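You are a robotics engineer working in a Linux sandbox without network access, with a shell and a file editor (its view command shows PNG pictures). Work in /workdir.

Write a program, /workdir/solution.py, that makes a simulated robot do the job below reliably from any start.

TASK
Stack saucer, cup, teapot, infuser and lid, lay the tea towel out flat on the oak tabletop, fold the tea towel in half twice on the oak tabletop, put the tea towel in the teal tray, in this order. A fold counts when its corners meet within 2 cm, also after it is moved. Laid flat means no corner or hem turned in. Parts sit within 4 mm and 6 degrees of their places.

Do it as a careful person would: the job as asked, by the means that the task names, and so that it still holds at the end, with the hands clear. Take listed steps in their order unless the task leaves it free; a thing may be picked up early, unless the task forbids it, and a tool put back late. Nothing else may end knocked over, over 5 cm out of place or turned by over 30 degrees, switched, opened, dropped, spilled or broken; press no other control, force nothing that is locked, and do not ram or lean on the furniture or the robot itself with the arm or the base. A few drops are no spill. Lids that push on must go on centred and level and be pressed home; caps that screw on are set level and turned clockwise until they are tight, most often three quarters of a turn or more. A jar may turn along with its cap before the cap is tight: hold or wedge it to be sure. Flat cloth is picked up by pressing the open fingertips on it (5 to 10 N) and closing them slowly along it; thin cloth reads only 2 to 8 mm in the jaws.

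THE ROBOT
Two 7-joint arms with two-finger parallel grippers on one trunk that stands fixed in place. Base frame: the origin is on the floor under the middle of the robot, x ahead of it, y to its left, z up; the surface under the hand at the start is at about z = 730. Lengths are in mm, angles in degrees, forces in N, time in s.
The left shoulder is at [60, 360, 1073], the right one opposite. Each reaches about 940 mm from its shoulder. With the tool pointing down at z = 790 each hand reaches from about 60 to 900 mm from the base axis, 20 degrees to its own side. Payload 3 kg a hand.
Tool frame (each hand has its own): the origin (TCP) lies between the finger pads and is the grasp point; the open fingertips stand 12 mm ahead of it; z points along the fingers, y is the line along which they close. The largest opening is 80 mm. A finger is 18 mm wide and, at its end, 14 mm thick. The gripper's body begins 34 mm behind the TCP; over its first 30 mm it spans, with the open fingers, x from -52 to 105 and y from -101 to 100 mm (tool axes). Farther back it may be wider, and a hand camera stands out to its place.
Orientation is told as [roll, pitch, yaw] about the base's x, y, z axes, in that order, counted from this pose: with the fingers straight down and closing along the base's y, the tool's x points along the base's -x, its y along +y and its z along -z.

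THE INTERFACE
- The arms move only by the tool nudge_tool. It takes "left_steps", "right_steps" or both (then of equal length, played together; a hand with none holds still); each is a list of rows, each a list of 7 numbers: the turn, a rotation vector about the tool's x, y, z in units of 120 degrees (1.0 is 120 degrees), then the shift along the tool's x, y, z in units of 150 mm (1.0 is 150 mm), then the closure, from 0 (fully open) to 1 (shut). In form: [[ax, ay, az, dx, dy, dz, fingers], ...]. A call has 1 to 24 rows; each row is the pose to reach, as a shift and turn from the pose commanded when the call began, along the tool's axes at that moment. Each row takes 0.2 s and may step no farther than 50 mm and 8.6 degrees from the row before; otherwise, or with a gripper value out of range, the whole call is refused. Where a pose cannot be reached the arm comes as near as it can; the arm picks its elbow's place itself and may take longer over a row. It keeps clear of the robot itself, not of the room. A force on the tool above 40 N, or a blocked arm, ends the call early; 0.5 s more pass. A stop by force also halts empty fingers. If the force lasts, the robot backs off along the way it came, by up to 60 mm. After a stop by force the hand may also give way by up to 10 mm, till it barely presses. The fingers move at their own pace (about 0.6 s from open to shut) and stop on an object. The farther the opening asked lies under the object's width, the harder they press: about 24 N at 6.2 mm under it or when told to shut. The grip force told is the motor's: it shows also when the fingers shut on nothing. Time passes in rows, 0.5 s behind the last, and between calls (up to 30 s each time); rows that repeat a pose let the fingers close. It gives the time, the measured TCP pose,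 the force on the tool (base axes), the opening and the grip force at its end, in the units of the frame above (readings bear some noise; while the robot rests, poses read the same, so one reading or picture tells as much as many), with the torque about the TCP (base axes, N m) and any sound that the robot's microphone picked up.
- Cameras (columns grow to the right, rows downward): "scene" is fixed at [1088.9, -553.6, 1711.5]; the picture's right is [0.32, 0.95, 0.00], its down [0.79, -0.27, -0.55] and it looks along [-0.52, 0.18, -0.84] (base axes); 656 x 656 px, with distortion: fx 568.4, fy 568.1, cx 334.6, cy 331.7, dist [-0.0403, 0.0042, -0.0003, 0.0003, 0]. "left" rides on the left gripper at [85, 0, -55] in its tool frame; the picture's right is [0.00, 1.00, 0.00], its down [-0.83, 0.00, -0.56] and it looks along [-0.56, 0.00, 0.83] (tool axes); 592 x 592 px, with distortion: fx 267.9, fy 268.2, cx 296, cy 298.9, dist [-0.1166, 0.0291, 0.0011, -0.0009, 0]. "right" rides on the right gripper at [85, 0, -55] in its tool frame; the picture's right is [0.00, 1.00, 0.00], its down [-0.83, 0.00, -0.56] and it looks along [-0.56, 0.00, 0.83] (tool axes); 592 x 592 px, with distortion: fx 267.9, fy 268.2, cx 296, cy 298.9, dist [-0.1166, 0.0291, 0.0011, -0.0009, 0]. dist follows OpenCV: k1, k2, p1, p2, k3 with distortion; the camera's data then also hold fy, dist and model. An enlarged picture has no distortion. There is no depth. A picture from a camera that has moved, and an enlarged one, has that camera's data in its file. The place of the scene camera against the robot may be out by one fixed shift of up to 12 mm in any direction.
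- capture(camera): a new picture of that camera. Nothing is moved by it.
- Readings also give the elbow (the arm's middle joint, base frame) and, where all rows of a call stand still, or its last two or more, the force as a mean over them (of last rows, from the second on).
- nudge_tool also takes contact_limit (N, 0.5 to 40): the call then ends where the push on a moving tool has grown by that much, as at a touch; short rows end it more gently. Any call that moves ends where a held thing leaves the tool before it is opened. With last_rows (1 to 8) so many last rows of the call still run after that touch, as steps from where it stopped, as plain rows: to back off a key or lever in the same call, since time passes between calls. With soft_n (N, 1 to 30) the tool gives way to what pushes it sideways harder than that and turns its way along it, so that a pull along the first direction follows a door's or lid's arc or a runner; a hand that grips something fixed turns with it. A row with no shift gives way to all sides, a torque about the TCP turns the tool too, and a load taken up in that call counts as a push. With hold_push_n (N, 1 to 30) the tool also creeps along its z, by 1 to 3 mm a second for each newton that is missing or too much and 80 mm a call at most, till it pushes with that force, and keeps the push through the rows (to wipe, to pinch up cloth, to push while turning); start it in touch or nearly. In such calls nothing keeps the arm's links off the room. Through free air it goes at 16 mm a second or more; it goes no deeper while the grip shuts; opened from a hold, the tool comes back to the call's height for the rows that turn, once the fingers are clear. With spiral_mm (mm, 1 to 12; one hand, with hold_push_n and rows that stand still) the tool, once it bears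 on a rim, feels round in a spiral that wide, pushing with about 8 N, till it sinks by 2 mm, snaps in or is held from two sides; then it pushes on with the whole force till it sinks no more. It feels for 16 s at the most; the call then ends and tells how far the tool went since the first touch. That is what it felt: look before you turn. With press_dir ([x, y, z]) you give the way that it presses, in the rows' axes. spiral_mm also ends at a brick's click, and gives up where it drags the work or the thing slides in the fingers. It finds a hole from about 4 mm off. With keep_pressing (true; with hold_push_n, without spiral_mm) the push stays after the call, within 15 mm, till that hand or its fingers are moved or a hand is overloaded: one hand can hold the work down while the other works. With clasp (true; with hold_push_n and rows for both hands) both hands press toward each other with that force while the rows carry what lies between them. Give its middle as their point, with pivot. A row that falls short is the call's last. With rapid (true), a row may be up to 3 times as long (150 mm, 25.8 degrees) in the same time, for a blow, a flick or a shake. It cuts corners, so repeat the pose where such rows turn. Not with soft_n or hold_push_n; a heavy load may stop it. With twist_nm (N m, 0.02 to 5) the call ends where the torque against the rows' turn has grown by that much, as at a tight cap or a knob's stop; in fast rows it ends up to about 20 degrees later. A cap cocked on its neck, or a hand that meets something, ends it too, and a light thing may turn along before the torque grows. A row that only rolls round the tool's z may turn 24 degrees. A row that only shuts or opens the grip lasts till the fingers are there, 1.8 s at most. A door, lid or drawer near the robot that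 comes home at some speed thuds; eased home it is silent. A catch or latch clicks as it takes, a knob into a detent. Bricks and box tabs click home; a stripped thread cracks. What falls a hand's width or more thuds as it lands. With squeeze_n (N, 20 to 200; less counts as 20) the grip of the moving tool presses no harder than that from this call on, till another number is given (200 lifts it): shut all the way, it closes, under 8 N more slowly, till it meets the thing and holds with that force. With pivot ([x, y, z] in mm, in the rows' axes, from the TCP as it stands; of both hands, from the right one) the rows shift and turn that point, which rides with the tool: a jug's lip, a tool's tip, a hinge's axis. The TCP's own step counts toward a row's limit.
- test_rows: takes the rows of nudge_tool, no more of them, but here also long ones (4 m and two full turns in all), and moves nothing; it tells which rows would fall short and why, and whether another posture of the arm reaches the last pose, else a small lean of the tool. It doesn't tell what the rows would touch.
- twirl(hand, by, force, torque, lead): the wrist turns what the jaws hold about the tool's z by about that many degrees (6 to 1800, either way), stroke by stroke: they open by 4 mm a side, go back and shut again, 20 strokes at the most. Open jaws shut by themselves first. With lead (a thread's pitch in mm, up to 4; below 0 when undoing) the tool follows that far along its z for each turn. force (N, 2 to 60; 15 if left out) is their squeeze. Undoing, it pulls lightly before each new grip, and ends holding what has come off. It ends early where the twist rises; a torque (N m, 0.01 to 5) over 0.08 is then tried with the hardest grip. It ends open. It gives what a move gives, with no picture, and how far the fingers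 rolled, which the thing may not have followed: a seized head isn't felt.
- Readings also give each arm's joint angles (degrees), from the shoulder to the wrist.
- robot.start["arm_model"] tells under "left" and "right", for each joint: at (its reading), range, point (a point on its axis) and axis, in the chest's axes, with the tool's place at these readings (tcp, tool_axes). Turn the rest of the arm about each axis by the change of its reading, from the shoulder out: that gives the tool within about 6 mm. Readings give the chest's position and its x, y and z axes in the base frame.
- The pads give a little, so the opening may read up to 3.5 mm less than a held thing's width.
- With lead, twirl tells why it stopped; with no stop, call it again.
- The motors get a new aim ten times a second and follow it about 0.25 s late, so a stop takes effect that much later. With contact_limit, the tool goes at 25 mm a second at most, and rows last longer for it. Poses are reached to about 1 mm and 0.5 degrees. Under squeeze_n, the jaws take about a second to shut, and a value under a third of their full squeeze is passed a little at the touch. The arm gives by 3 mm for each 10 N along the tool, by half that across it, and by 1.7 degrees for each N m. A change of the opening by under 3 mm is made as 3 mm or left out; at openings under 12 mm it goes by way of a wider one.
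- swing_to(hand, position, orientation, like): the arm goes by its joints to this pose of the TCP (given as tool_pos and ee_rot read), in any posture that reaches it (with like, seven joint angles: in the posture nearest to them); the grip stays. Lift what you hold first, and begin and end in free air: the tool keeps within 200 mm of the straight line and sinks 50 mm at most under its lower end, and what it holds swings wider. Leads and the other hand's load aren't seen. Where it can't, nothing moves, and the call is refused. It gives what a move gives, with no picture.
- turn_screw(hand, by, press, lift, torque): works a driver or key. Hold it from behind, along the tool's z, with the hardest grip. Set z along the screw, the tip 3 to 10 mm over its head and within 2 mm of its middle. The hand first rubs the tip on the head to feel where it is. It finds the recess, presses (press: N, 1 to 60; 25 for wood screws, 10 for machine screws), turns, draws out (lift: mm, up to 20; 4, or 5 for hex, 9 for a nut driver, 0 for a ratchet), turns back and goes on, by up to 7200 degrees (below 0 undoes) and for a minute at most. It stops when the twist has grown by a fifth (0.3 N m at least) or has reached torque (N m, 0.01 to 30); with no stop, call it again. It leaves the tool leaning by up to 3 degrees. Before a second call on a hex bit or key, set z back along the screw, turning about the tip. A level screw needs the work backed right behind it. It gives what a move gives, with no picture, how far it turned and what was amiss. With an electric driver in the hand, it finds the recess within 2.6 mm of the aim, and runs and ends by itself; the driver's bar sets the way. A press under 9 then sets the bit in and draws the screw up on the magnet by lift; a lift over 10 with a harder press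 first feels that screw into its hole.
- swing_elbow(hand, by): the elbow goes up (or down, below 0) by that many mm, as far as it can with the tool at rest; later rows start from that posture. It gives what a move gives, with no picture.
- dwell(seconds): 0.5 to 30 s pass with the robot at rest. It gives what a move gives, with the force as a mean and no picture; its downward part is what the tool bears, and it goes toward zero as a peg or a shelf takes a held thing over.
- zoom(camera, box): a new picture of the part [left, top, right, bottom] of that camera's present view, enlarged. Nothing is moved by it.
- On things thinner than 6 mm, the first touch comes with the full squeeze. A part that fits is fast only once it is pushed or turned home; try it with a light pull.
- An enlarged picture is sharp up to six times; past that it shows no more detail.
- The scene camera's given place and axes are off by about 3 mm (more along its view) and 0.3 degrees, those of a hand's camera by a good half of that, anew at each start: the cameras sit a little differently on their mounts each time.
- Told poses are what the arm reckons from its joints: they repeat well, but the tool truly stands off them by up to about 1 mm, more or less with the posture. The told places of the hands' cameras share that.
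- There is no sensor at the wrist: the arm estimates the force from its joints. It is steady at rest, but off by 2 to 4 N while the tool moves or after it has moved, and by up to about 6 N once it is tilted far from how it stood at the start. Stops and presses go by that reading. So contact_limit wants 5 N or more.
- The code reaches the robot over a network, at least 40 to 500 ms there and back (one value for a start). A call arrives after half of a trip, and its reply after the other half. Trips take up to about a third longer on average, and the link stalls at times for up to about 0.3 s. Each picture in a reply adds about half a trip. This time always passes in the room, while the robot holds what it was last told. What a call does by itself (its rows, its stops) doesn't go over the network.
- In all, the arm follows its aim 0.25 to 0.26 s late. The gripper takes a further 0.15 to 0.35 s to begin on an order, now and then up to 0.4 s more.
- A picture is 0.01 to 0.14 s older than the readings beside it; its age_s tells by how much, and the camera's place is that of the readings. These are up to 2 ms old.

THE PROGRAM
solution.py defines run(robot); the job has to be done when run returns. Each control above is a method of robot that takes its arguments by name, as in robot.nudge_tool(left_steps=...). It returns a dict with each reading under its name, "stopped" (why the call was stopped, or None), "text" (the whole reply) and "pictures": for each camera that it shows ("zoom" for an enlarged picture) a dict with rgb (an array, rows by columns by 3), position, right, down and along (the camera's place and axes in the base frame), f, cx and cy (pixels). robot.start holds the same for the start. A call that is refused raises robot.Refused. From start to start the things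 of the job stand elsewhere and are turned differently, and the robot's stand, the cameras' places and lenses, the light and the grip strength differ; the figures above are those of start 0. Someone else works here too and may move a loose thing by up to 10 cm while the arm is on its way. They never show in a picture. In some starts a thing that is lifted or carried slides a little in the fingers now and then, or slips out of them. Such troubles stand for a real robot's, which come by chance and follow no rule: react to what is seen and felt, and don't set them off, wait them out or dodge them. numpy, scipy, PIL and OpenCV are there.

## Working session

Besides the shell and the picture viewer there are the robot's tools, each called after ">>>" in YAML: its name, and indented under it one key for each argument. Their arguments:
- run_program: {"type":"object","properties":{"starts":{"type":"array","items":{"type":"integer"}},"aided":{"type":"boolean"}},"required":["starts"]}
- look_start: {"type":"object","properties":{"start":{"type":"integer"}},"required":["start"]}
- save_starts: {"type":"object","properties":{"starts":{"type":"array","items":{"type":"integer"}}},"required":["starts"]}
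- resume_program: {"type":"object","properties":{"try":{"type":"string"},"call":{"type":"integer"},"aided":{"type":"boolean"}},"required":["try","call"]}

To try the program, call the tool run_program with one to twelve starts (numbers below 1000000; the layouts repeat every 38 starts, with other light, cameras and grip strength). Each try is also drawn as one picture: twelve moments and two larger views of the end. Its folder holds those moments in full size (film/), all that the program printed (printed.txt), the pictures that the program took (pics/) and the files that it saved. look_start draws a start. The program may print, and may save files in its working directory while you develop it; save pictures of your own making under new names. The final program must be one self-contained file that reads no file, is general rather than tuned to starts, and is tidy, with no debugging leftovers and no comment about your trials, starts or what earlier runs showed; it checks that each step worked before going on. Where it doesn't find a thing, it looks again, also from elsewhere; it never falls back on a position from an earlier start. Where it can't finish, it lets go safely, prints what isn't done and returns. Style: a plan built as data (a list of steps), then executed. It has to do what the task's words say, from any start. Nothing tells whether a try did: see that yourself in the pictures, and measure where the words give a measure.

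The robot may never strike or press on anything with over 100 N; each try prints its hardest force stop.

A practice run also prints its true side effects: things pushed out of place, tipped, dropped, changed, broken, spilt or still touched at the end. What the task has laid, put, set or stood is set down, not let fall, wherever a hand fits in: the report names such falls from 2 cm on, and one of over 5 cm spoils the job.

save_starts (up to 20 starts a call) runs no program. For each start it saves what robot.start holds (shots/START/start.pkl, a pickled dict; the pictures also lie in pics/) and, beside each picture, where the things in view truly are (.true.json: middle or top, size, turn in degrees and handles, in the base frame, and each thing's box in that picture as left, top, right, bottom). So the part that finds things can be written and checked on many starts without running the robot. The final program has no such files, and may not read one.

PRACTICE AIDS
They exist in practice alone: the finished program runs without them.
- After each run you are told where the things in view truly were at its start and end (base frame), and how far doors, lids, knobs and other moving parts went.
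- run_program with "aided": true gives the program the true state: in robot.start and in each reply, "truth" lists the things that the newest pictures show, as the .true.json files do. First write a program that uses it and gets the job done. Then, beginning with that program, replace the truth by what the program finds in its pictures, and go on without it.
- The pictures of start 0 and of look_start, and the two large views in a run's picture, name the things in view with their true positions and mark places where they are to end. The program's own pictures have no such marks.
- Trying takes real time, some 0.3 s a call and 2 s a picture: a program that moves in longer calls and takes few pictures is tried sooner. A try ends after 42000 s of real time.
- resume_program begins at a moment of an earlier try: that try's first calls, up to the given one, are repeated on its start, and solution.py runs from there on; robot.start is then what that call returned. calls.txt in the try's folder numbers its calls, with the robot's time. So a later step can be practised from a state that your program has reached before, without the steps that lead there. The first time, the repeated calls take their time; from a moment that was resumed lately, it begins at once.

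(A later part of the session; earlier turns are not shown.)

View /workdir/view/a.png

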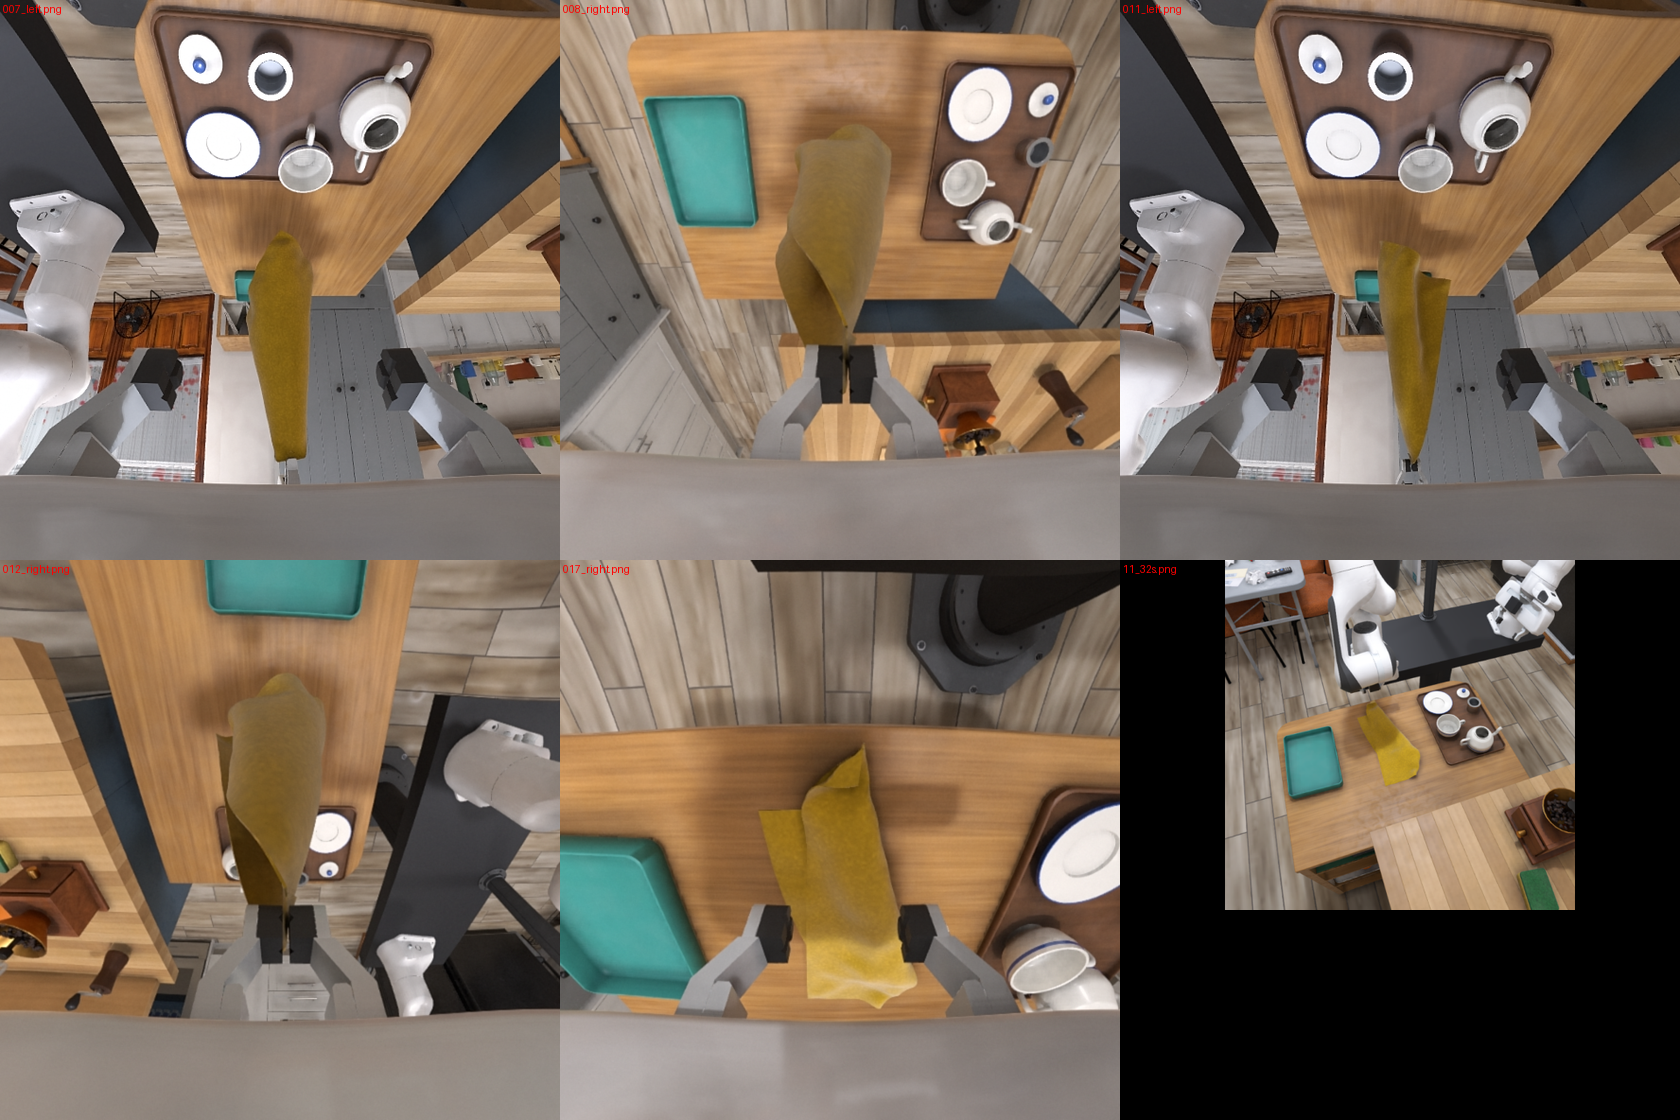

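```bash
cd /workdir; cat > dev/core.py <<'E'
import time

import cv2
import numpy as np
from scipy import ndimage, optimize
from scipy.spatial.transform import Rotation

HANDS = ("left", "right")
TABLE_Z = 730.0
UP = np.array([0.0, 0.0, 1.0])
TOOL_DOWN = np.diag([-1.0, 1.0, -1.0])
SHOULDER = {"left": np.array([60.0, 360.0, 1073.0]), "right": np.array([60.0, -360.0, 1073.0])}
CAMERA_AT = np.array([85.0, 0.0, -55.0])
CAMERA_ALONG = np.array([-0.5606, 0.0, 0.8281])
TIP = 12.0
OPEN = 80.0


# ---------------------------------------------------------------- geometry

def unit(v):
    v = np.asarray(v, float)
    return v / max(np.linalg.norm(v), 1e-9)


def norm(v):
    return float(np.linalg.norm(v))


def wrap(angle, period=360.0):
    return (angle + period / 2) % period - period / 2


def heading(v):
    return float(np.degrees(np.arctan2(v[1], v[0])))


def bearing(angle):
    return np.array([np.cos(np.radians(angle)), np.sin(np.radians(angle)), 0.0])


def at_height(p, z):
    return np.array([p[0], p[1], z], float)


def turn(axis, angle):
    return Rotation.from_rotvec(unit(axis) * np.radians(angle)).as_matrix()


def angle_between(a, b):
    return float(np.degrees(Rotation.from_matrix(a.T @ b).magnitude()))


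def tool_axes(yaw, lean=0.0, toward=None):
    """Fingers down at this yaw, then leant so that they point toward the given heading."""
    toward = yaw if toward is None else toward
    return turn(bearing(toward - 90), lean) @ turn(UP, yaw) @ TOOL_DOWN


def other(hand):
    return "left" if hand == "right" else "right"


def azimuth(hand, p):
    return heading(np.asarray(p)[:2] - SHOULDER[hand][:2])


def wrist_distance(hand, p, axes):
    """Distance from the shoulder to the wrist centre when the tool stands at this pose."""
    z = axes[:, 2]
    outward = bearing(azimuth(hand, p))
    side = unit(np.cross(np.cross(UP, outward), z) * -1.0)
    return norm(p - 207.0 * z - 88.0 * side - SHOULDER[hand])


def within_reach(hand, p, axes, margin=0.0):
    return 228.0 + margin <= wrist_distance(hand, np.asarray(p, float), axes) <= 712.0 - margin


def leant_for_reach(hand, p, yaw, most=75.0):
    """The most upright tool at this yaw that reaches p, leant along the arm as needed."""
    toward = azimuth(hand, p)
    leans = sorted(np.arange(-30.0, most + 1, 2.5), key=abs)
    poses = [tool_axes(yaw, lean, toward) for lean in leans]
    for axes in poses:
        if within_reach(hand, p, axes, 10.0):
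            return axes
    return min(poses, key=lambda axes: abs(wrist_distance(hand, np.asarray(p, float), axes) - 470.0))


# ---------------------------------------------------------------- cameras

class View:
    """A picture with its camera model."""

    def __init__(self, picture):
        self.rgb = np.asarray(picture["rgb"])
        self.origin = np.asarray(picture["position"], float)
        self.axes = np.array([picture["right"], picture["down"], picture["along"]], float)
        self.focal = np.array([picture["f"], picture.get("fy") or picture["f"]], float)
        self.centre = np.array([picture["cx"], picture["cy"]], float)
        dist = picture.get("dist")
        self.dist = np.zeros(5) if dist is None else np.asarray(dist, float)

    def distort(self, xy):
        k1, k2, p1, p2, k3 = self.dist
        x, y = xy[..., 0], xy[..., 1]
        r2 = np.minimum(x * x + y * y, 6.0)
        k = 1 + r2 * (k1 + r2 * (k2 + r2 * k3))
        return np.stack([x * k + 2 * p1 * x * y + p2 * (r2 + 2 * x * x),
                         y * k + p1 * (r2 + 2 * y * y) + 2 * p2 * x * y], -1)

    def project(self, points):
        local = (np.asarray(points, float) - self.origin) @ self.axes.T
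        xy = local[..., :2] / np.maximum(local[..., 2:], 1e-3)
        return self.distort(xy) * self.focal + self.centre

    def rays(self, pixels):
        seen = (np.asarray(pixels, float) - self.centre) / self.focal
        xy = seen.copy()
        for _ in range(12):
            xy += seen - self.distort(xy)
        return np.concatenate([xy, np.ones_like(xy[..., :1])], -1) @ self.axes

    def on_level(self, pixels, z):
        rays = self.rays(pixels)
        return self.origin + rays * ((z - self.origin[2]) / rays[..., 2:])


# ---------------------------------------------------------------- motion

class Rig:
    """The robot, driven by absolute poses in the base frame."""

    def __init__(self, robot):
        self.robot = robot
        self.reading = robot.start
        self.aim = {hand: self.pose(hand) for hand in HANDS}
        self.gap = {hand: self.width(hand) if self.width(hand) > 10 else 0.0 for hand in HANDS}

    def call(self, control, **arguments):
        reply = getattr(self.robot, control)(**arguments)
        if "left_tool_pos" in reply:
            self.reading = reply
        return reply

    def pose(self, hand):
        rotation = Rotation.from_euler("xyz", self.reading[hand + "_ee_rot"], degrees=True)
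        return np.array(self.reading[hand + "_tool_pos"], float), rotation.as_matrix() @ TOOL_DOWN

    def width(self, hand):
        return float(self.reading[hand + "_width"])

    def force(self, hand):
        return np.array(self.reading.get(hand + "_mean force", self.reading[hand + "_wrist_force"]), float)

    def capture(self, camera):
        return View(self.call("capture", camera=camera)["pictures"][camera])

    def zoom(self, camera, box):
        return View(self.call("zoom", camera=camera, box=[int(round(v)) for v in box])["pictures"]["zoom"])

    def samples(self, legs, step, swing):
        """Cuts legs ({hand: (position, axes, gap)}, None = as before) into rows that the arms may take."""
        hands = [hand for hand in HANDS if any(hand in leg for leg in legs)]
        now = {hand: (*self.aim[hand], self.gap[hand]) for hand in hands}
        rows = []
        for leg in legs:
            goal = {}
            for hand in hands:
                wanted = tuple(leg.get(hand, ())) + (None,) * 3
                goal[hand] = tuple(old if new is None else new for old, new in zip(now[hand], wanted))
            count = leg.get("rows", 1)
            for hand in hands:
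                count = max(count, norm(goal[hand][0] - now[hand][0]) / leg.get("step", step),
                            angle_between(now[hand][1], goal[hand][1]) / swing)
            count = int(np.ceil(count - 1e-6))
            for share in np.arange(1, count + 1) / count:
                row = {}
                for hand in hands:
                    (p, axes, gap), (q, goal_axes, goal_gap) = now[hand], goal[hand]
                    spin = Rotation.from_matrix(axes.T @ goal_axes).as_rotvec()
                    row[hand] = (p + (q - p) * share, axes @ Rotation.from_rotvec(spin * share).as_matrix(),
                                 gap + (goal_gap - gap) * share)
                rows.append(row)
            now = goal
        return rows

    def steps(self, hand, rows):
        origin, base = self.aim[hand]
        return [[float(v) for v in (*np.degrees(Rotation.from_matrix(base.T @ axes).as_rotvec()) / 120.0,
                                    *base.T @ (p - origin) / 150.0, np.clip(round(1 - gap / OPEN, 6), 0, 1))]
                for p, axes, gap in (row[hand] for row in rows)]

    def play(self, legs, step=48.0, swing=8.4, **options):
        """Runs the legs. Tells whether the hands got to their end."""
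        rows = self.samples(legs, step, swing)
        while rows:
            part, rows = rows[:21], rows[21:]
            reply = self.call("nudge_tool", **{hand + "_steps": self.steps(hand, part) for hand in part[0]}, **options)
            arrived = not reply["stopped"]
            for hand, (p, axes, gap) in part[-1].items():
                true_p, true_axes = self.pose(hand)
                near = norm(true_p - p) < 15.0 and angle_between(true_axes, axes) < 4.0
                exact = near and not reply["stopped"] and "hold_push_n" not in options
                self.aim[hand] = (p, axes) if exact else (true_p, true_axes)
                self.gap[hand] = gap
                arrived = arrived and near
            if not arrived:
                return False
        return True

    def move(self, hand, *poses, **options):
        return self.play([{hand: pose} for pose in poses], **options)
E
cat > dev/dbg.py <<'E'


# ---- development only
import os, pickle, re, sys
START = int(re.search(r'start(\d+)', os.getcwd()).group(1)) if re.search(r'start(\d+)', os.getcwd()) else -1
LOG = open('log.txt', 'a', buffering=1) if START >= 0 else sys.stdout
TRUTH = {}
NCALL = [0]
def log(*a): print(*a, file=LOG)
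def r1(v): return np.round(np.asarray(v, float), 1).tolist()
STD = ('time_s', 'left_', 'right_', 'chest', 'left joints', 'right joints')
_call = Rig.call
def _logged(self, control, **kw):
    t = time.time()
    if not TRUTH:
        for th in self.robot.start.get('truth') or []: TRUTH[th['name']] = th
    rep = _call(self, control, **kw); NCALL[0] += 1
    for th in rep.get('truth') or []: TRUTH[th['name']] = th
    s = '#%d %s' % (NCALL[0], control)
    if control in ('nudge_tool', 'swing_to', 'dwell'):
        for h in HANDS:
            if h+'_steps' in kw or kw.get('hand') == h:
                s += ' %s[%d] %s %s F%s w%.1f/%.0f' % (h[0].upper(), len(kw.get(h+'_steps', [])), rep[h+'_tool_pos'], rep[h+'_ee_rot'], rep.get(h+'_mean force', rep[h+'_wrist_force']), rep[h+'_width'], rep[h+'_finger_force'])
        s += ' t=%s' % rep['time_s']
    else: s += ' %s' % kw.get('camera', '')
    if control in ('capture', 'zoom'):
        pic = list(rep['pictures'].values())[0]
        os.makedirs('shots', exist_ok=True)
        cv2.imwrite('shots/%03d.png' % NCALL[0], np.asarray(pic['rgb'])[..., ::-1])
        pickle.dump(dict(pic={k: v for k, v in pic.items() if k != 'rgb'}, truth=dict(TRUTH), camera=kw['camera'], control=control,
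                         reading={k: v for k, v in self.reading.items() if k not in ('pictures', 'text', 'truth', 'arm_model')}), open('shots/%03d.pkl' % NCALL[0], 'wb'))
    extra = [l for l in rep.get('text', '').split('\n') if l and not l.startswith(STD)] if control not in ('capture', 'zoom') else []
    log(s, 'real=%.0f' % (time.time()-t), ('STOP ' + str(rep['stopped'])) if rep.get('stopped') else '', *[e for e in extra if e != rep.get('stopped')])
    return rep
Rig.call = _logged
def truth(rig, name):
    if not TRUTH:
        for th in rig.robot.start.get('truth') or []: TRUTH[th['name']] = th
    return TRUTH[name]
def corners(rig, say=True):
    t = truth(rig, 'tea towel'); C = np.array(t['own_corners'])
    if say: log('   towel', C.astype(int).tolist(), t['lies_open'], t['top_z'], 'sides', [int(norm(C[i]-C[(i+1) % 4])) for i in range(4)])
    return C
E
cat > dev/e1.py <<'E'
V = [(28,0,20,[],{}), (28,0,20,[14],{}), (28,0,20,[],{'squeeze_n':60}), (40,0,20,[],{}), (40,0,30,[20],{}), (28,90,25,[],{}),
     (40,90,30,[],{}), (40,90,30,[27,14],{}), (30,45,22,[],{}), (40,45,25,[20],{}), (40,0,8,[],{}), (20,0,20,[],{})]
def run(robot):
    rig = Rig(robot); o, a, s, mid, kw = V[(START//38) % 12]
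    C = corners(rig); c = C[3]; d = unit([-0.72, -0.69, 0]); g = c+d*s
    yaw = wrap(heading(d)-90+a, 180); R = tool_axes(yaw)
    rig.move('right', (at_height(g, 800), R, o), (at_height(g, 747), R, o))
    rig.play([{'right': (), 'rows': 3}]+[{'right': (None, None, m)} for m in mid]+[{'right': (None, None, 0)}, {'right': ()}], hold_push_n=7, **kw)
    w, f = rig.width('right'), rig.reading['right_finger_force']
    rig.move('right', (at_height(g+d*20, 830), R))
    rig.capture('right'); C = corners(rig)
    print(V[(START//38) % 12], 'w', w, f, '->', rig.width('right'), rig.reading['right_finger_force'], 'corner from tcp', r1(C[3]-rig.pose('right')[0]), 't', rig.reading['time_s'])
E
cat dev/core.py dev/dbg.py dev/e1.py > solution.py; python3 -c "
exec(open('dev/core.py').read())
print(wrist_distance('right',np.array([693.9,31.6,744.8]),tool_axes(-43)), wrist_distance('left',np.array([373.9, 302.8, 883.5]),tool_axes(0)))
print(tool_axes(0,30)[:,2], wrist_distance('right',np.array([930,-360,745.]),tool_axes(0,30)))
"
```

```text
668.1877952471438 231.73076962420868
[ 5.00000000e-01  3.06161700e-17 -8.66025404e-01] 716.6909156266948
```

>>> run_program:
  starts: [0,38,76,114,152,190,228,266,304,342,380,418]
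  aided: true

```text
start 0: the program ran to its end; ended at 11 s after 4 calls; force stops 0; side effects: ts towel is still touched; picture: runs/006_start0/film.png
truly, at the start (base frame, mm): blue-rimmed saucer middle [385.0, -170.0, 741.0], turned -90.0 degrees; wide teacup middle [520.0, -170.0, 759.0], turned 90.0 degrees; little teapot middle [608.0, -93.0, 770.0], turned -90.0 degrees; tea infuser middle [455.0, -47.0, 758.0], turned -90.0 degrees; teapot lid middle [368.0, -47.0, 748.0], turned -90.0 degrees; tea towel middle [549.0, -422.0, 750.0], its own corners [[488.0, -400.0, 737.0], [448.0, -464.0, 731.0], [528.0, -448.0, 758.0], [670.0, -305.0, 731.0]], 26% lying open; oak tabletop top [561.0, -400.0, 730.0], turned -90.0 degrees; basket top [493.0, -701.0, 734.0], turned -92.0 degrees; wooden tea tray middle [490.0, -122.0, 737.0], turned -90.0 degrees; pepper mill middle [950.0, 110.0, 960.0], turned 0.0 degrees; coffee mill middle [990.0, -130.0, 982.0], turned 0.0 degrees; coffee mill drawer middle [990.0, -157.0, 944.0], slid to -0.0 (shut 0.0, open 70.0); teal tray middle [493.0, -701.0, 747.0], turned -92.0 degrees; coffee mill crank middle [1048.0, -130.0, 1088.0], turned to -0.0 degrees (shut 0.0, open 360.0)
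truly, at the end (base frame, mm): blue-rimmed saucer middle [385.0, -170.0, 741.0], turned -90.0 degrees; wide teacup middle [520.0, -170.0, 759.0], turned 90.0 degrees; little teapot middle [608.0, -93.0, 770.0], turned -90.0 degrees; tea infuser middle [455.0, -47.0, 758.0], turned -90.0 degrees; teapot lid middle [368.0, -47.0, 748.0], turned -90.0 degrees; tea towel middle [549.0, -421.0, 755.0], its own corners [[488.0, -400.0, 737.0], [448.0, -464.0, 731.0], [528.0, -444.0, 760.0], [645.0, -330.0, 803.0]], 26% lying open; oak tabletop top [561.0, -400.0, 730.0], turned -90.0 degrees; basket top [493.0, -701.0, 734.0], turned -92.0 degrees; wooden tea tray middle [490.0, -122.0, 737.0], turned -90.0 degrees; pepper mill middle [950.0, 110.0, 960.0], turned 0.0 degrees; lock cover middle [780.0, -578.0, 623.0], turned -90.0 degrees; coffee mill middle [990.0, -130.0, 982.0], turned 0.0 degrees; coffee mill drawer middle [990.0, -157.0, 944.0], slid to -0.0 (shut 0.0, open 70.0); cover board middle [740.0, -638.0, 607.0], turned -90.0 degrees; teal tray middle [493.0, -701.0, 747.0], turned -92.0 degrees; coffee mill crank middle [1048.0, -130.0, 1088.0], turned to -0.0 degrees (shut 0.0, open 360.0)
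truly, parts that move: coffee mill drawer slides from 0 (shut) to 70 (open) mm: -0 at the start, -0 to -0 on the way, -0 at the end; coffee mill crank turns from 0 (shut) to 360 (open) degrees: -0 at the start, -0 to -0 on the way, -0 at the end
(28, 0, 20, [], {}) w 2.5 11.6 -> 2.5 11.3 corner from tcp [4.9, 1.6, -23.0] t 10.6

start 38: the program ran to its end; ended at 8 s after 4 calls; force stops 0; side effects: ts towel is still touched; picture: runs/006_start38/film.png
truly, at the start (base frame, mm): blue-rimmed saucer middle [385.0, -170.0, 741.0], turned -90.0 degrees; wide teacup middle [520.0, -170.0, 759.0], turned 90.0 degrees; little teapot middle [608.0, -93.0, 770.0], turned -90.0 degrees; tea infuser middle [455.0, -47.0, 758.0], turned -90.0 degrees; teapot lid middle [368.0, -47.0, 748.0], turned -90.0 degrees; tea towel middle [549.0, -422.0, 750.0], its own corners [[488.0, -400.0, 737.0], [448.0, -464.0, 731.0], [528.0, -448.0, 758.0], [670.0, -305.0, 731.0]], 26% lying open; oak tabletop top [561.0, -400.0, 730.0], turned -90.0 degrees; basket top [493.0, -701.0, 734.0], turned -92.0 degrees; wooden tea tray middle [490.0, -122.0, 737.0], turned -90.0 degrees; teal tray middle [493.0, -701.0, 747.0], turned -92.0 degrees
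truly, at the end (base frame, mm): blue-rimmed saucer middle [385.0, -170.0, 741.0], turned -90.0 degrees; wide teacup middle [520.0, -170.0, 759.0], turned 90.0 degrees; little teapot middle [608.0, -93.0, 770.0], turned -90.0 degrees; tea infuser middle [455.0, -47.0, 758.0], turned -90.0 degrees; teapot lid middle [368.0, -47.0, 748.0], turned -90.0 degrees; tea towel middle [549.0, -421.0, 755.0], its own corners [[488.0, -400.0, 737.0], [448.0, -464.0, 731.0], [529.0, -443.0, 758.0], [647.0, -331.0, 804.0]], 26% lying open; oak tabletop top [561.0, -400.0, 730.0], turned -90.0 degrees; basket top [493.0, -701.0, 734.0], turned -92.0 degrees; wooden tea tray middle [490.0, -122.0, 737.0], turned -90.0 degrees; lock cover middle [780.0, -578.0, 623.0], turned -90.0 degrees; cover board middle [740.0, -638.0, 607.0], turned -90.0 degrees; teal tray middle [493.0, -701.0, 747.0], turned -92.0 degrees; coffee mill drawer middle [990.0, -157.0, 944.0], slid to -0.0 (shut 0.0, open 70.0); coffee mill middle [990.0, -130.0, 982.0], turned 0.0 degrees
truly, parts that move: coffee mill drawer slides from 0 (shut) to 70 (open) mm: -0 at the start, -0 to -0 on the way, -0 at the end
(28, 0, 20, [14], {}) w 2.2 36.6 -> 2.2 36.8 corner from tcp [5.3, 1.1, -23.4] t 7.7

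start 76: the program ran to its end; ended at 7 s after 4 calls; force stops 0; side effects: ts towel is still touched; picture: runs/006_start76/film.png
truly, at the start (base frame, mm): blue-rimmed saucer middle [385.0, -170.0, 741.0], turned -90.0 degrees; wide teacup middle [520.0, -170.0, 759.0], turned 90.0 degrees; little teapot middle [608.0, -93.0, 770.0], turned -90.0 degrees; tea infuser middle [455.0, -47.0, 758.0], turned -90.0 degrees; teapot lid middle [368.0, -47.0, 748.0], turned -90.0 degrees; tea towel middle [549.0, -422.0, 750.0], its own corners [[488.0, -400.0, 737.0], [448.0, -464.0, 731.0], [528.0, -448.0, 758.0], [670.0, -305.0, 731.0]], 26% lying open; oak tabletop top [561.0, -400.0, 730.0], turned -90.0 degrees; basket top [493.0, -701.0, 734.0], turned -92.0 degrees; wooden tea tray middle [490.0, -122.0, 737.0], turned -90.0 degrees; teal tray middle [493.0, -701.0, 747.0], turned -92.0 degrees
truly, at the end (base frame, mm): blue-rimmed saucer middle [385.0, -170.0, 741.0], turned -90.0 degrees; wide teacup middle [520.0, -170.0, 759.0], turned 90.0 degrees; little teapot middle [608.0, -93.0, 770.0], turned -90.0 degrees; tea infuser middle [455.0, -47.0, 758.0], turned -90.0 degrees; teapot lid middle [368.0, -47.0, 748.0], turned -90.0 degrees; tea towel middle [549.0, -421.0, 755.0], its own corners [[488.0, -400.0, 737.0], [448.0, -464.0, 731.0], [529.0, -444.0, 760.0], [646.0, -331.0, 803.0]], 25% lying open; oak tabletop top [561.0, -400.0, 730.0], turned -90.0 degrees; basket top [493.0, -701.0, 734.0], turned -92.0 degrees; wooden tea tray middle [490.0, -122.0, 737.0], turned -90.0 degrees; lock cover middle [780.0, -578.0, 623.0], turned -90.0 degrees; cover board middle [740.0, -638.0, 607.0], turned -90.0 degrees; teal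 tray middle [493.0, -701.0, 747.0], turned -92.0 degrees; coffee mill drawer middle [990.0, -157.0, 944.0], slid to -0.0 (shut 0.0, open 70.0); coffee mill middle [990.0, -130.0, 982.0], turned 0.0 degrees
truly, parts that move: coffee mill drawer slides from 0 (shut) to 70 (open) mm: -0 at the start, -0 to -0 on the way, -0 at the end
(28, 0, 20, [], {'squeeze_n': 60}) w 2.2 28.3 -> 2.2 28.4 corner from tcp [4.3, 1.4, -22.7] t 6.5

start 114: the program ran to its end; ended at 11 s after 4 calls; force stops 0; side effects: ts towel is still touched; picture: runs/006_start114/film.png
truly, at the start (base frame, mm): blue-rimmed saucer middle [385.0, -170.0, 741.0], turned -90.0 degrees; wide teacup middle [520.0, -170.0, 759.0], turned 90.0 degrees; little teapot middle [608.0, -93.0, 770.0], turned -90.0 degrees; tea infuser middle [455.0, -47.0, 758.0], turned -90.0 degrees; teapot lid middle [368.0, -47.0, 748.0], turned -90.0 degrees; tea towel middle [549.0, -422.0, 750.0], its own corners [[488.0, -400.0, 737.0], [448.0, -464.0, 731.0], [528.0, -448.0, 758.0], [670.0, -305.0, 731.0]], 26% lying open; oak tabletop top [561.0, -400.0, 730.0], turned -90.0 degrees; basket top [493.0, -701.0, 734.0], turned -92.0 degrees; wooden tea tray middle [490.0, -122.0, 737.0], turned -90.0 degrees; coffee mill middle [990.0, -130.0, 982.0], turned 0.0 degrees; coffee mill drawer middle [990.0, -157.0, 944.0], slid to -0.0 (shut 0.0, open 70.0); pepper mill middle [950.0, 110.0, 960.0], turned 0.0 degrees; teal tray middle [493.0, -701.0, 747.0], turned -92.0 degrees; pepper mill crank middle [985.0, 110.0, 1044.0], turned to 0.0 degrees (shut 0.0, open 360.0)
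truly, at the end (base frame, mm): blue-rimmed saucer middle [385.0, -170.0, 741.0], turned -90.0 degrees; wide teacup middle [520.0, -170.0, 759.0], turned 90.0 degrees; little teapot middle [608.0, -93.0, 770.0], turned -90.0 degrees; tea infuser middle [455.0, -47.0, 758.0], turned -90.0 degrees; teapot lid middle [368.0, -47.0, 748.0], turned -90.0 degrees; tea towel middle [549.0, -419.0, 756.0], its own corners [[488.0, -400.0, 737.0], [448.0, -464.0, 731.0], [528.0, -441.0, 766.0], [646.0, -330.0, 806.0]], 26% lying open; oak tabletop top [561.0, -400.0, 730.0], turned -90.0 degrees; basket top [493.0, -701.0, 734.0], turned -92.0 degrees; wooden tea tray middle [490.0, -122.0, 737.0], turned -90.0 degrees; coffee mill middle [990.0, -130.0, 982.0], turned 0.0 degrees; coffee mill drawer middle [990.0, -157.0, 944.0], slid to -0.0 (shut 0.0, open 70.0); cover board middle [740.0, -638.0, 607.0], turned -90.0 degrees; teal tray middle [493.0, -701.0, 747.0], turned -92.0 degrees; pepper mill middle [950.0, 110.0, 960.0], turned 0.0 degrees; pepper mill crank middle [985.0, 110.0, 1044.0], turned to 0.0 degrees (shut 0.0, open 360.0)
truly, parts that move: coffee mill drawer slides from 0 (shut) to 70 (open) mm: -0 at the start, -0 to -0 on the way, -0 at the end; pepper mill crank turns from 0 (shut) to 360 (open) degrees: 0 at the start, 0 to 0 on the way, 0 at the end
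(40, 0, 20, [], {}) w 3.2 5.1 -> 2.9 4.1 corner from tcp [6.2, 3.3, -18.9] t 10.6

start 152: the program ran to its end; ended at 12 s after 4 calls; force stops 0; side effects: ts towel is still touched; picture: runs/006_start152/film.png
truly, at the start (base frame, mm): blue-rimmed saucer middle [385.0, -170.0, 741.0], turned -90.0 degrees; wide teacup middle [520.0, -170.0, 759.0], turned 90.0 degrees; little teapot middle [608.0, -93.0, 770.0], turned -90.0 degrees; tea infuser middle [455.0, -47.0, 758.0], turned -90.0 degrees; teapot lid middle [368.0, -47.0, 748.0], turned -90.0 degrees; tea towel middle [549.0, -422.0, 750.0], its own corners [[488.0, -400.0, 737.0], [448.0, -464.0, 731.0], [528.0, -448.0, 758.0], [670.0, -305.0, 731.0]], 26% lying open; oak tabletop top [561.0, -400.0, 730.0], turned -90.0 degrees; basket top [493.0, -701.0, 734.0], turned -92.0 degrees; wooden tea tray middle [490.0, -122.0, 737.0], turned -90.0 degrees; teal tray middle [493.0, -701.0, 747.0], turned -92.0 degrees
truly, at the end (base frame, mm): blue-rimmed saucer middle [385.0, -170.0, 741.0], turned -90.0 degrees; wide teacup middle [520.0, -170.0, 759.0], turned 90.0 degrees; little teapot middle [608.0, -93.0, 770.0], turned -90.0 degrees; tea infuser middle [455.0, -47.0, 758.0], turned -90.0 degrees; teapot lid middle [368.0, -47.0, 748.0], turned -90.0 degrees; tea towel middle [549.0, -420.0, 757.0], its own corners [[488.0, -400.0, 737.0], [448.0, -464.0, 731.0], [526.0, -444.0, 754.0], [650.0, -333.0, 802.0]], 26% lying open; oak tabletop top [561.0, -400.0, 730.0], turned -90.0 degrees; basket top [493.0, -701.0, 734.0], turned -92.0 degrees; wooden tea tray middle [490.0, -122.0, 737.0], turned -90.0 degrees; cover board middle [740.0, -638.0, 607.0], turned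 -90.0 degrees; teal tray middle [493.0, -701.0, 747.0], turned -92.0 degrees; coffee mill drawer middle [990.0, -157.0, 944.0], slid to -0.0 (shut 0.0, open 70.0); coffee mill middle [990.0, -130.0, 982.0], turned 0.0 degrees
truly, parts that move: coffee mill drawer slides from 0 (shut) to 70 (open) mm: -0 at the start, -0 to -0 on the way, -0 at the end
(40, 0, 30, [20], {}) w 2.9 6.6 -> 2.6 6.0 corner from tcp [15.4, 5.8, -24.4] t 12.0

start 190: the program ran to its end; ended at 13 s after 4 calls; force stops 0; side effects: none; picture: runs/006_start190/film.png
truly, at the start (base frame, mm): blue-rimmed saucer middle [385.0, -170.0, 741.0], turned -90.0 degrees; wide teacup middle [520.0, -170.0, 759.0], turned 90.0 degrees; little teapot middle [608.0, -93.0, 770.0], turned -90.0 degrees; tea infuser middle [455.0, -47.0, 758.0], turned -90.0 degrees; teapot lid middle [368.0, -47.0, 748.0], turned -90.0 degrees; tea towel middle [549.0, -422.0, 750.0], its own corners [[488.0, -400.0, 737.0], [448.0, -464.0, 731.0], [528.0, -448.0, 758.0], [670.0, -305.0, 731.0]], 26% lying open; oak tabletop top [561.0, -400.0, 730.0], turned -90.0 degrees; basket top [493.0, -701.0, 734.0], turned -92.0 degrees; pepper mill middle [950.0, 110.0, 960.0], turned 0.0 degrees; wooden tea tray middle [490.0, -122.0, 737.0], turned -90.0 degrees; coffee mill middle [990.0, -130.0, 982.0], turned 0.0 degrees; teal tray middle [493.0, -701.0, 747.0], turned -92.0 degrees; coffee mill drawer middle [990.0, -157.0, 944.0], slid to -0.0 (shut 0.0, open 70.0)
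truly, at the end (base frame, mm): blue-rimmed saucer middle [385.0, -170.0, 741.0], turned -90.0 degrees; wide teacup middle [520.0, -170.0, 759.0], turned 90.0 degrees; little teapot middle [608.0, -93.0, 770.0], turned -90.0 degrees; tea infuser middle [455.0, -47.0, 758.0], turned -90.0 degrees; teapot lid middle [368.0, -47.0, 748.0], turned -90.0 degrees; tea towel middle [549.0, -421.0, 750.0], its own corners [[488.0, -400.0, 737.0], [448.0, -464.0, 731.0], [529.0, -445.0, 761.0], [675.0, -299.0, 731.0]], 26% lying open; oak tabletop top [561.0, -400.0, 730.0], turned -90.0 degrees; basket top [493.0, -701.0, 734.0], turned -92.0 degrees; wooden tea tray middle [490.0, -122.0, 737.0], turned -90.0 degrees; pepper mill middle [950.0, 110.0, 960.0], turned 0.0 degrees; lock cover middle [780.0, -578.0, 623.0], turned -90.0 degrees; coffee mill middle [990.0, -130.0, 982.0], turned 0.0 degrees; coffee mill drawer middle [990.0, -157.0, 944.0], slid to -0.0 (shut 0.0, open 70.0); cover board middle [740.0, -638.0, 607.0], turned -90.0 degrees; teal tray middle [493.0, -701.0, 747.0], turned -92.0 degrees
truly, parts that move: coffee mill drawer slides from 0 (shut) to 70 (open) mm: -0 at the start, -0 to -0 on the way, -0 at the end
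(28, 90, 25, [], {}) w 0.0 2.1 -> 0.0 0.5 corner from tcp [36.9, 36.6, -95.3] t 11.7

start 228: the program ran to its end; ended at 11 s after 4 calls; force stops 0; side effects: none; picture: runs/006_start228/film.png
truly, at the start (base frame, mm): blue-rimmed saucer middle [385.0, -170.0, 741.0], turned -90.0 degrees; wide teacup middle [520.0, -170.0, 759.0], turned 90.0 degrees; little teapot middle [608.0, -93.0, 770.0], turned -90.0 degrees; tea infuser middle [455.0, -47.0, 758.0], turned -90.0 degrees; teapot lid middle [368.0, -47.0, 748.0], turned -90.0 degrees; tea towel middle [549.0, -422.0, 750.0], its own corners [[488.0, -400.0, 737.0], [448.0, -464.0, 731.0], [528.0, -448.0, 758.0], [670.0, -305.0, 731.0]], 26% lying open; oak tabletop top [561.0, -400.0, 730.0], turned -90.0 degrees; basket top [493.0, -701.0, 734.0], turned -92.0 degrees; wooden tea tray middle [490.0, -122.0, 737.0], turned -90.0 degrees; teal tray middle [493.0, -701.0, 747.0], turned -92.0 degrees
truly, at the end (base frame, mm): blue-rimmed saucer middle [385.0, -170.0, 741.0], turned -90.0 degrees; wide teacup middle [520.0, -170.0, 759.0], turned 90.0 degrees; little teapot middle [608.0, -93.0, 770.0], turned -90.0 degrees; tea infuser middle [455.0, -47.0, 758.0], turned -90.0 degrees; teapot lid middle [368.0, -47.0, 748.0], turned -90.0 degrees; tea towel middle [549.0, -421.0, 749.0], its own corners [[488.0, -400.0, 737.0], [448.0, -464.0, 731.0], [531.0, -443.0, 765.0], [683.0, -308.0, 731.0]], 27% lying open; oak tabletop top [561.0, -400.0, 730.0], turned -90.0 degrees; basket top [493.0, -701.0, 734.0], turned -92.0 degrees; wooden tea tray middle [490.0, -122.0, 737.0], turned -90.0 degrees; lock cover middle [780.0, -578.0, 623.0], turned -90.0 degrees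; cover board middle [740.0, -638.0, 607.0], turned -90.0 degrees; teal tray middle [493.0, -701.0, 747.0], turned -92.0 degrees; coffee mill drawer middle [990.0, -157.0, 944.0], slid to -0.0 (shut 0.0, open 70.0); coffee mill middle [990.0, -130.0, 982.0], turned 0.0 degrees
truly, parts that move: coffee mill drawer slides from 0 (shut) to 70 (open) mm: -0 at the start, -0 to -0 on the way, -0 at the end
(40, 90, 30, [], {}) w 1.6 1.9 -> 1.0 0.1 corner from tcp [50.4, 32.1, -95.6] t 10.4

start 266: the program ran to its end; ended at 8 s after 4 calls; force stops 0; side effects: none; picture: runs/006_start266/film.png
truly, at the start (base frame, mm): blue-rimmed saucer middle [385.0, -170.0, 741.0], turned -90.0 degrees; wide teacup middle [520.0, -170.0, 759.0], turned 90.0 degrees; little teapot middle [608.0, -93.0, 770.0], turned -90.0 degrees; tea infuser middle [455.0, -47.0, 758.0], turned -90.0 degrees; teapot lid middle [368.0, -47.0, 748.0], turned -90.0 degrees; tea towel middle [549.0, -422.0, 750.0], its own corners [[488.0, -400.0, 737.0], [448.0, -464.0, 731.0], [528.0, -448.0, 758.0], [670.0, -305.0, 731.0]], 26% lying open; oak tabletop top [561.0, -400.0, 730.0], turned -90.0 degrees; basket top [493.0, -701.0, 734.0], turned -92.0 degrees; wooden tea tray middle [490.0, -122.0, 737.0], turned -90.0 degrees; pepper mill middle [950.0, 110.0, 960.0], turned 0.0 degrees; coffee mill middle [990.0, -130.0, 982.0], turned 0.0 degrees; coffee mill drawer middle [990.0, -157.0, 944.0], slid to -0.0 (shut 0.0, open 70.0)
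truly, at the end (base frame, mm): blue-rimmed saucer middle [385.0, -170.0, 741.0], turned -90.0 degrees; wide teacup middle [520.0, -170.0, 759.0], turned 90.0 degrees; little teapot middle [608.0, -93.0, 770.0], turned -90.0 degrees; tea infuser middle [455.0, -47.0, 758.0], turned -90.0 degrees; teapot lid middle [368.0, -47.0, 748.0], turned -90.0 degrees; tea towel middle [549.0, -421.0, 749.0], its own corners [[488.0, -400.0, 737.0], [448.0, -464.0, 731.0], [531.0, -443.0, 763.0], [681.0, -303.0, 731.0]], 27% lying open; oak tabletop top [561.0, -400.0, 730.0], turned -90.0 degrees; basket top [493.0, -701.0, 734.0], turned -92.0 degrees; wooden tea tray middle [490.0, -122.0, 737.0], turned -90.0 degrees; lock cover middle [780.0, -578.0, 623.0], turned -90.0 degrees; pepper mill middle [950.0, 110.0, 960.0], turned 0.0 degrees; coffee mill middle [990.0, -130.0, 982.0], turned 0.0 degrees; cover board middle [740.0, -638.0, 607.0], turned -90.0 degrees; coffee mill drawer middle [990.0, -157.0, 944.0], slid to -0.0 (shut 0.0, open 70.0); teal tray middle [493.0, -701.0, 747.0], turned -92.0 degrees
truly, parts that move: coffee mill drawer slides from 0 (shut) to 70 (open) mm: -0 at the start, -0 to -0 on the way, -0 at the end
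(40, 90, 30, [27, 14], {}) w 0.0 33.0 -> 0.0 33.4 corner from tcp [46.9, 37.2, -95.0] t 7.9

start 304: the program ran to its end; ended at 8 s after 4 calls; force stops 0; side effects: ts towel is still touched; picture: runs/006_start304/film.png
truly, at the start (base frame, mm): blue-rimmed saucer middle [385.0, -170.0, 741.0], turned -90.0 degrees; wide teacup middle [520.0, -170.0, 759.0], turned 90.0 degrees; little teapot middle [608.0, -93.0, 770.0], turned -90.0 degrees; tea infuser middle [455.0, -47.0, 758.0], turned -90.0 degrees; teapot lid middle [368.0, -47.0, 748.0], turned -90.0 degrees; tea towel middle [549.0, -422.0, 750.0], its own corners [[488.0, -400.0, 737.0], [448.0, -464.0, 731.0], [528.0, -448.0, 758.0], [670.0, -305.0, 731.0]], 26% lying open; oak tabletop top [561.0, -400.0, 730.0], turned -90.0 degrees; basket top [493.0, -701.0, 734.0], turned -92.0 degrees; wooden tea tray middle [490.0, -122.0, 737.0], turned -90.0 degrees
truly, at the end (base frame, mm): blue-rimmed saucer middle [385.0, -170.0, 741.0], turned -90.0 degrees; wide teacup middle [520.0, -170.0, 759.0], turned 90.0 degrees; little teapot middle [608.0, -93.0, 770.0], turned -90.0 degrees; tea infuser middle [455.0, -47.0, 758.0], turned -90.0 degrees; teapot lid middle [368.0, -47.0, 748.0], turned -90.0 degrees; tea towel middle [547.0, -420.0, 757.0], its own corners [[488.0, -400.0, 738.0], [448.0, -464.0, 731.0], [521.0, -439.0, 748.0], [654.0, -325.0, 799.0]], 25% lying open; oak tabletop top [561.0, -400.0, 730.0], turned -90.0 degrees; basket top [493.0, -701.0, 734.0], turned -92.0 degrees; wooden tea tray middle [490.0, -122.0, 737.0], turned -90.0 degrees; lock cover middle [780.0, -578.0, 623.0], turned -90.0 degrees; cover board middle [740.0, -638.0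, 607.0], turned -90.0 degrees; teal tray middle [493.0, -701.0, 747.0], turned -92.0 degrees; coffee mill drawer middle [990.0, -157.0, 944.0], slid to -0.0 (shut 0.0, open 70.0); coffee mill middle [990.0, -130.0, 982.0], turned 0.0 degrees
truly, parts that move: coffee mill drawer slides from 0 (shut) to 70 (open) mm: -0 at the start, -0 to -0 on the way, -0 at the end
(30, 45, 22, [], {}) w 2.6 7.9 -> 2.6 8.1 corner from tcp [15.8, 8.7, -27.2] t 7.0

start 342: the program ran to its end; ended at 11 s after 4 calls; force stops 0; side effects: ts towel is still touched; picture: runs/006_start342/film.png
truly, at the start (base frame, mm): blue-rimmed saucer middle [385.0, -170.0, 741.0], turned -90.0 degrees; wide teacup middle [520.0, -170.0, 759.0], turned 90.0 degrees; little teapot middle [608.0, -93.0, 770.0], turned -90.0 degrees; tea infuser middle [455.0, -47.0, 758.0], turned -90.0 degrees; teapot lid middle [368.0, -47.0, 748.0], turned -90.0 degrees; tea towel middle [549.0, -422.0, 750.0], its own corners [[488.0, -400.0, 737.0], [448.0, -464.0, 731.0], [528.0, -448.0, 758.0], [670.0, -305.0, 731.0]], 26% lying open; oak tabletop top [561.0, -400.0, 730.0], turned -90.0 degrees; basket top [493.0, -701.0, 734.0], turned -92.0 degrees; pepper mill middle [950.0, 110.0, 960.0], turned 0.0 degrees; wooden tea tray middle [490.0, -122.0, 737.0], turned -90.0 degrees; coffee mill middle [990.0, -130.0, 982.0], turned 0.0 degrees; pepper mill crank middle [985.0, 110.0, 1044.0], turned to 0.0 degrees (shut 0.0, open 360.0); coffee mill drawer middle [990.0, -157.0, 944.0], slid to -0.0 (shut 0.0, open 70.0); teal tray middle [493.0, -701.0, 747.0], turned -92.0 degrees; coffee mill crank middle [1048.0, -130.0, 1088.0], turned to -0.0 degrees (shut 0.0,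 open 360.0)
truly, at the end (base frame, mm): blue-rimmed saucer middle [385.0, -170.0, 741.0], turned -90.0 degrees; wide teacup middle [520.0, -170.0, 759.0], turned 90.0 degrees; little teapot middle [608.0, -93.0, 770.0], turned -90.0 degrees; tea infuser middle [455.0, -47.0, 758.0], turned -90.0 degrees; tea towel middle [550.0, -416.0, 758.0], its own corners [[486.0, -402.0, 738.0], [450.0, -467.0, 731.0], [522.0, -437.0, 747.0], [653.0, -322.0, 810.0]], 24% lying open; oak tabletop top [561.0, -400.0, 730.0], turned -90.0 degrees; basket top [493.0, -701.0, 734.0], turned -92.0 degrees; wooden tea tray middle [490.0, -122.0, 737.0], turned -90.0 degrees; pepper mill middle [950.0, 110.0, 960.0], turned 0.0 degrees; coffee mill middle [990.0, -130.0, 982.0], turned 0.0 degrees; pepper mill crank middle [985.0, 110.0, 1044.0], turned to 0.0 degrees (shut 0.0, open 360.0); coffee mill drawer middle [990.0, -157.0, 944.0], slid to -0.0 (shut 0.0, open 70.0); teal tray middle [493.0, -701.0, 747.0], turned -92.0 degrees; coffee mill crank middle [1048.0, -130.0, 1088.0], turned to -0.0 degrees (shut 0.0, open 360.0)
truly, parts that move: pepper mill crank turns from 0 (shut) to 360 (open) degrees: 0 at the start, 0 to 0 on the way, 0 at the end; coffee mill drawer slides from 0 (shut) to 70 (open) mm: -0 at the start, -0 to -0 on the way, -0 at the end; coffee mill crank turns from 0 (shut) to 360 (open) degrees: -0 at the start, -0 to -0 on the way, -0 at the end
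(40, 45, 25, [20], {}) w 2.4 15.3 -> 2.4 15.4 corner from tcp [16.2, 15.1, -14.9] t 11.1

start 380: the program ran to its end; ended at 7 s after 4 calls; force stops 0; side effects: ts towel is still touched; picture: runs/006_start380/film.png
truly, at the start (base frame, mm): blue-rimmed saucer middle [385.0, -170.0, 741.0], turned -90.0 degrees; wide teacup middle [520.0, -170.0, 759.0], turned 90.0 degrees; little teapot middle [608.0, -93.0, 770.0], turned -90.0 degrees; tea infuser middle [455.0, -47.0, 758.0], turned -90.0 degrees; teapot lid middle [368.0, -47.0, 748.0], turned -90.0 degrees; tea towel middle [549.0, -422.0, 750.0], its own corners [[488.0, -400.0, 737.0], [448.0, -464.0, 731.0], [528.0, -448.0, 758.0], [670.0, -305.0, 731.0]], 26% lying open; oak tabletop top [561.0, -400.0, 730.0], turned -90.0 degrees; basket top [493.0, -701.0, 734.0], turned -92.0 degrees; wooden tea tray middle [490.0, -122.0, 737.0], turned -90.0 degrees; teal tray middle [493.0, -701.0, 747.0], turned -92.0 degrees; coffee mill middle [990.0, -130.0, 982.0], turned 0.0 degrees; coffee mill drawer middle [990.0, -157.0, 944.0], slid to -0.0 (shut 0.0, open 70.0); pepper mill middle [950.0, 110.0, 960.0], turned 0.0 degrees
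truly, at the end (base frame, mm): blue-rimmed saucer middle [385.0, -170.0, 741.0], turned -90.0 degrees; wide teacup middle [520.0, -170.0, 759.0], turned 90.0 degrees; little teapot middle [608.0, -93.0, 770.0], turned -90.0 degrees; tea infuser middle [455.0, -47.0, 758.0], turned -90.0 degrees; teapot lid middle [368.0, -47.0, 748.0], turned -90.0 degrees; tea towel middle [547.0, -414.0, 753.0], its own corners [[488.0, -400.0, 737.0], [448.0, -464.0, 731.0], [521.0, -416.0, 775.0], [651.0, -326.0, 815.0]], 28% lying open; oak tabletop top [561.0, -400.0, 730.0], turned -90.0 degrees; basket top [493.0, -701.0, 734.0], turned -92.0 degrees; wooden tea tray middle [490.0, -122.0, 737.0], turned -90.0 degrees; lock cover middle [780.0, -578.0, 623.0], turned -90.0 degrees; cover board middle [740.0, -638.0, 607.0], turned -90.0 degrees; coffee mill drawer middle [990.0, -157.0, 944.0], slid to -0.0 (shut 0.0, open 70.0); coffee mill middle [990.0, -130.0, 982.0], turned 0.0 degrees; teal tray middle [493.0, -701.0, 747.0], turned -92.0 degrees; pepper mill middle [950.0, 110.0, 960.0], turned 0.0 degrees
truly, parts that move: coffee mill drawer slides from 0 (shut) to 70 (open) mm: -0 at the start, -0 to -0 on the way, -0 at the end
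(40, 0, 8, [], {}) w 1.8 37.2 -> 1.8 36.6 corner from tcp [1.1, -1.4, -11.7] t 6.3

start 418: the program ran to its end; ended at 7 s after 4 calls; force stops 0; side effects: ts towel is still touched; picture: runs/006_start418/film.png
truly, at the start (base frame, mm): blue-rimmed saucer middle [385.0, -170.0, 741.0], turned -90.0 degrees; wide teacup middle [520.0, -170.0, 759.0], turned 90.0 degrees; little teapot middle [608.0, -93.0, 770.0], turned -90.0 degrees; tea infuser middle [455.0, -47.0, 758.0], turned -90.0 degrees; teapot lid middle [368.0, -47.0, 748.0], turned -90.0 degrees; tea towel middle [549.0, -422.0, 750.0], its own corners [[488.0, -400.0, 737.0], [448.0, -464.0, 731.0], [528.0, -448.0, 758.0], [670.0, -305.0, 731.0]], 26% lying open; oak tabletop top [561.0, -400.0, 730.0], turned -90.0 degrees; basket top [493.0, -701.0, 734.0], turned -92.0 degrees; wooden tea tray middle [490.0, -122.0, 737.0], turned -90.0 degrees; pepper mill middle [950.0, 110.0, 960.0], turned 0.0 degrees; teal tray middle [493.0, -701.0, 747.0], turned -92.0 degrees; coffee mill middle [990.0, -130.0, 982.0], turned 0.0 degrees; coffee mill drawer middle [990.0, -157.0, 944.0], slid to -0.0 (shut 0.0, open 70.0)
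truly, at the end (base frame, mm): blue-rimmed saucer middle [385.0, -170.0, 741.0], turned -90.0 degrees; wide teacup middle [520.0, -170.0, 759.0], turned 90.0 degrees; little teapot middle [608.0, -93.0, 770.0], turned -90.0 degrees; tea infuser middle [455.0, -47.0, 758.0], turned -90.0 degrees; teapot lid middle [368.0, -47.0, 748.0], turned -90.0 degrees; tea towel middle [550.0, -421.0, 755.0], its own corners [[488.0, -400.0, 737.0], [448.0, -464.0, 731.0], [529.0, -442.0, 770.0], [658.0, -330.0, 808.0]], 26% lying open; oak tabletop top [561.0, -400.0, 730.0], turned -90.0 degrees; basket top [493.0, -701.0, 734.0], turned -92.0 degrees; wooden tea tray middle [490.0, -122.0, 737.0], turned -90.0 degrees; lock cover middle [780.0, -578.0, 623.0], turned -90.0 degrees; cover board middle [740.0, -638.0, 607.0], turned -90.0 degrees; pepper mill middle [950.0, 110.0, 960.0], turned 0.0 degrees; teal tray middle [493.0, -701.0, 747.0], turned -92.0 degrees; coffee mill drawer middle [990.0, -157.0, 944.0], slid to -0.0 (shut 0.0, open 70.0); coffee mill middle [990.0, -130.0, 982.0], turned 0.0 degrees
truly, parts that move: coffee mill drawer slides from 0 (shut) to 70 (open) mm: -0 at the start, -0 to -0 on the way, -0 at the end
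(20, 0, 20, [], {}) w 1.5 39.5 -> 1.5 40.1 corner from tcp [17.2, 2.7, -18.8] t 6.9
```

```bash
cd /workdir; cat runs/006_start0/log.txt; ls runs
```

```text
   towel [[488, -400, 737], [448, -464, 731], [528, -448, 758], [670, -305, 731]] 0.26 796.0 sides [75, 85, 203, 205]
#1 nudge_tool R[11] [655.3, -319.0, 746.8] [-0.2, 0.0, -46.4] F[-0.7, -1.4, -1.1] w27.9/0 t=2.9 real=8 
#2 nudge_tool R[5] [656.3, -319.3, 743.8] [0.2, -0.2, -46.4] F[-1.98, -1.78, 6.75] w2.5/12 t=9.4 real=54 
#3 nudge_tool R[2] [640.1, -331.6, 826.0] [0.1, 0.1, -46.1] F[-0.2, 1.0, -1.6] w2.5/11 t=10.6 real=11 
#4 capture right real=3 
   towel [[488, -400, 737], [448, -464, 731], [528, -444, 760], [645, -330, 803]] 0.26 825.0 sides [75, 87, 168, 184]
003_start3
004_start3
005_start0
005_start25
005_start6
006_start0
006_start114
006_start152
006_start190
006_start228
006_start266
006_start304
006_start342
006_start38
006_start380
006_start418
006_start76
```

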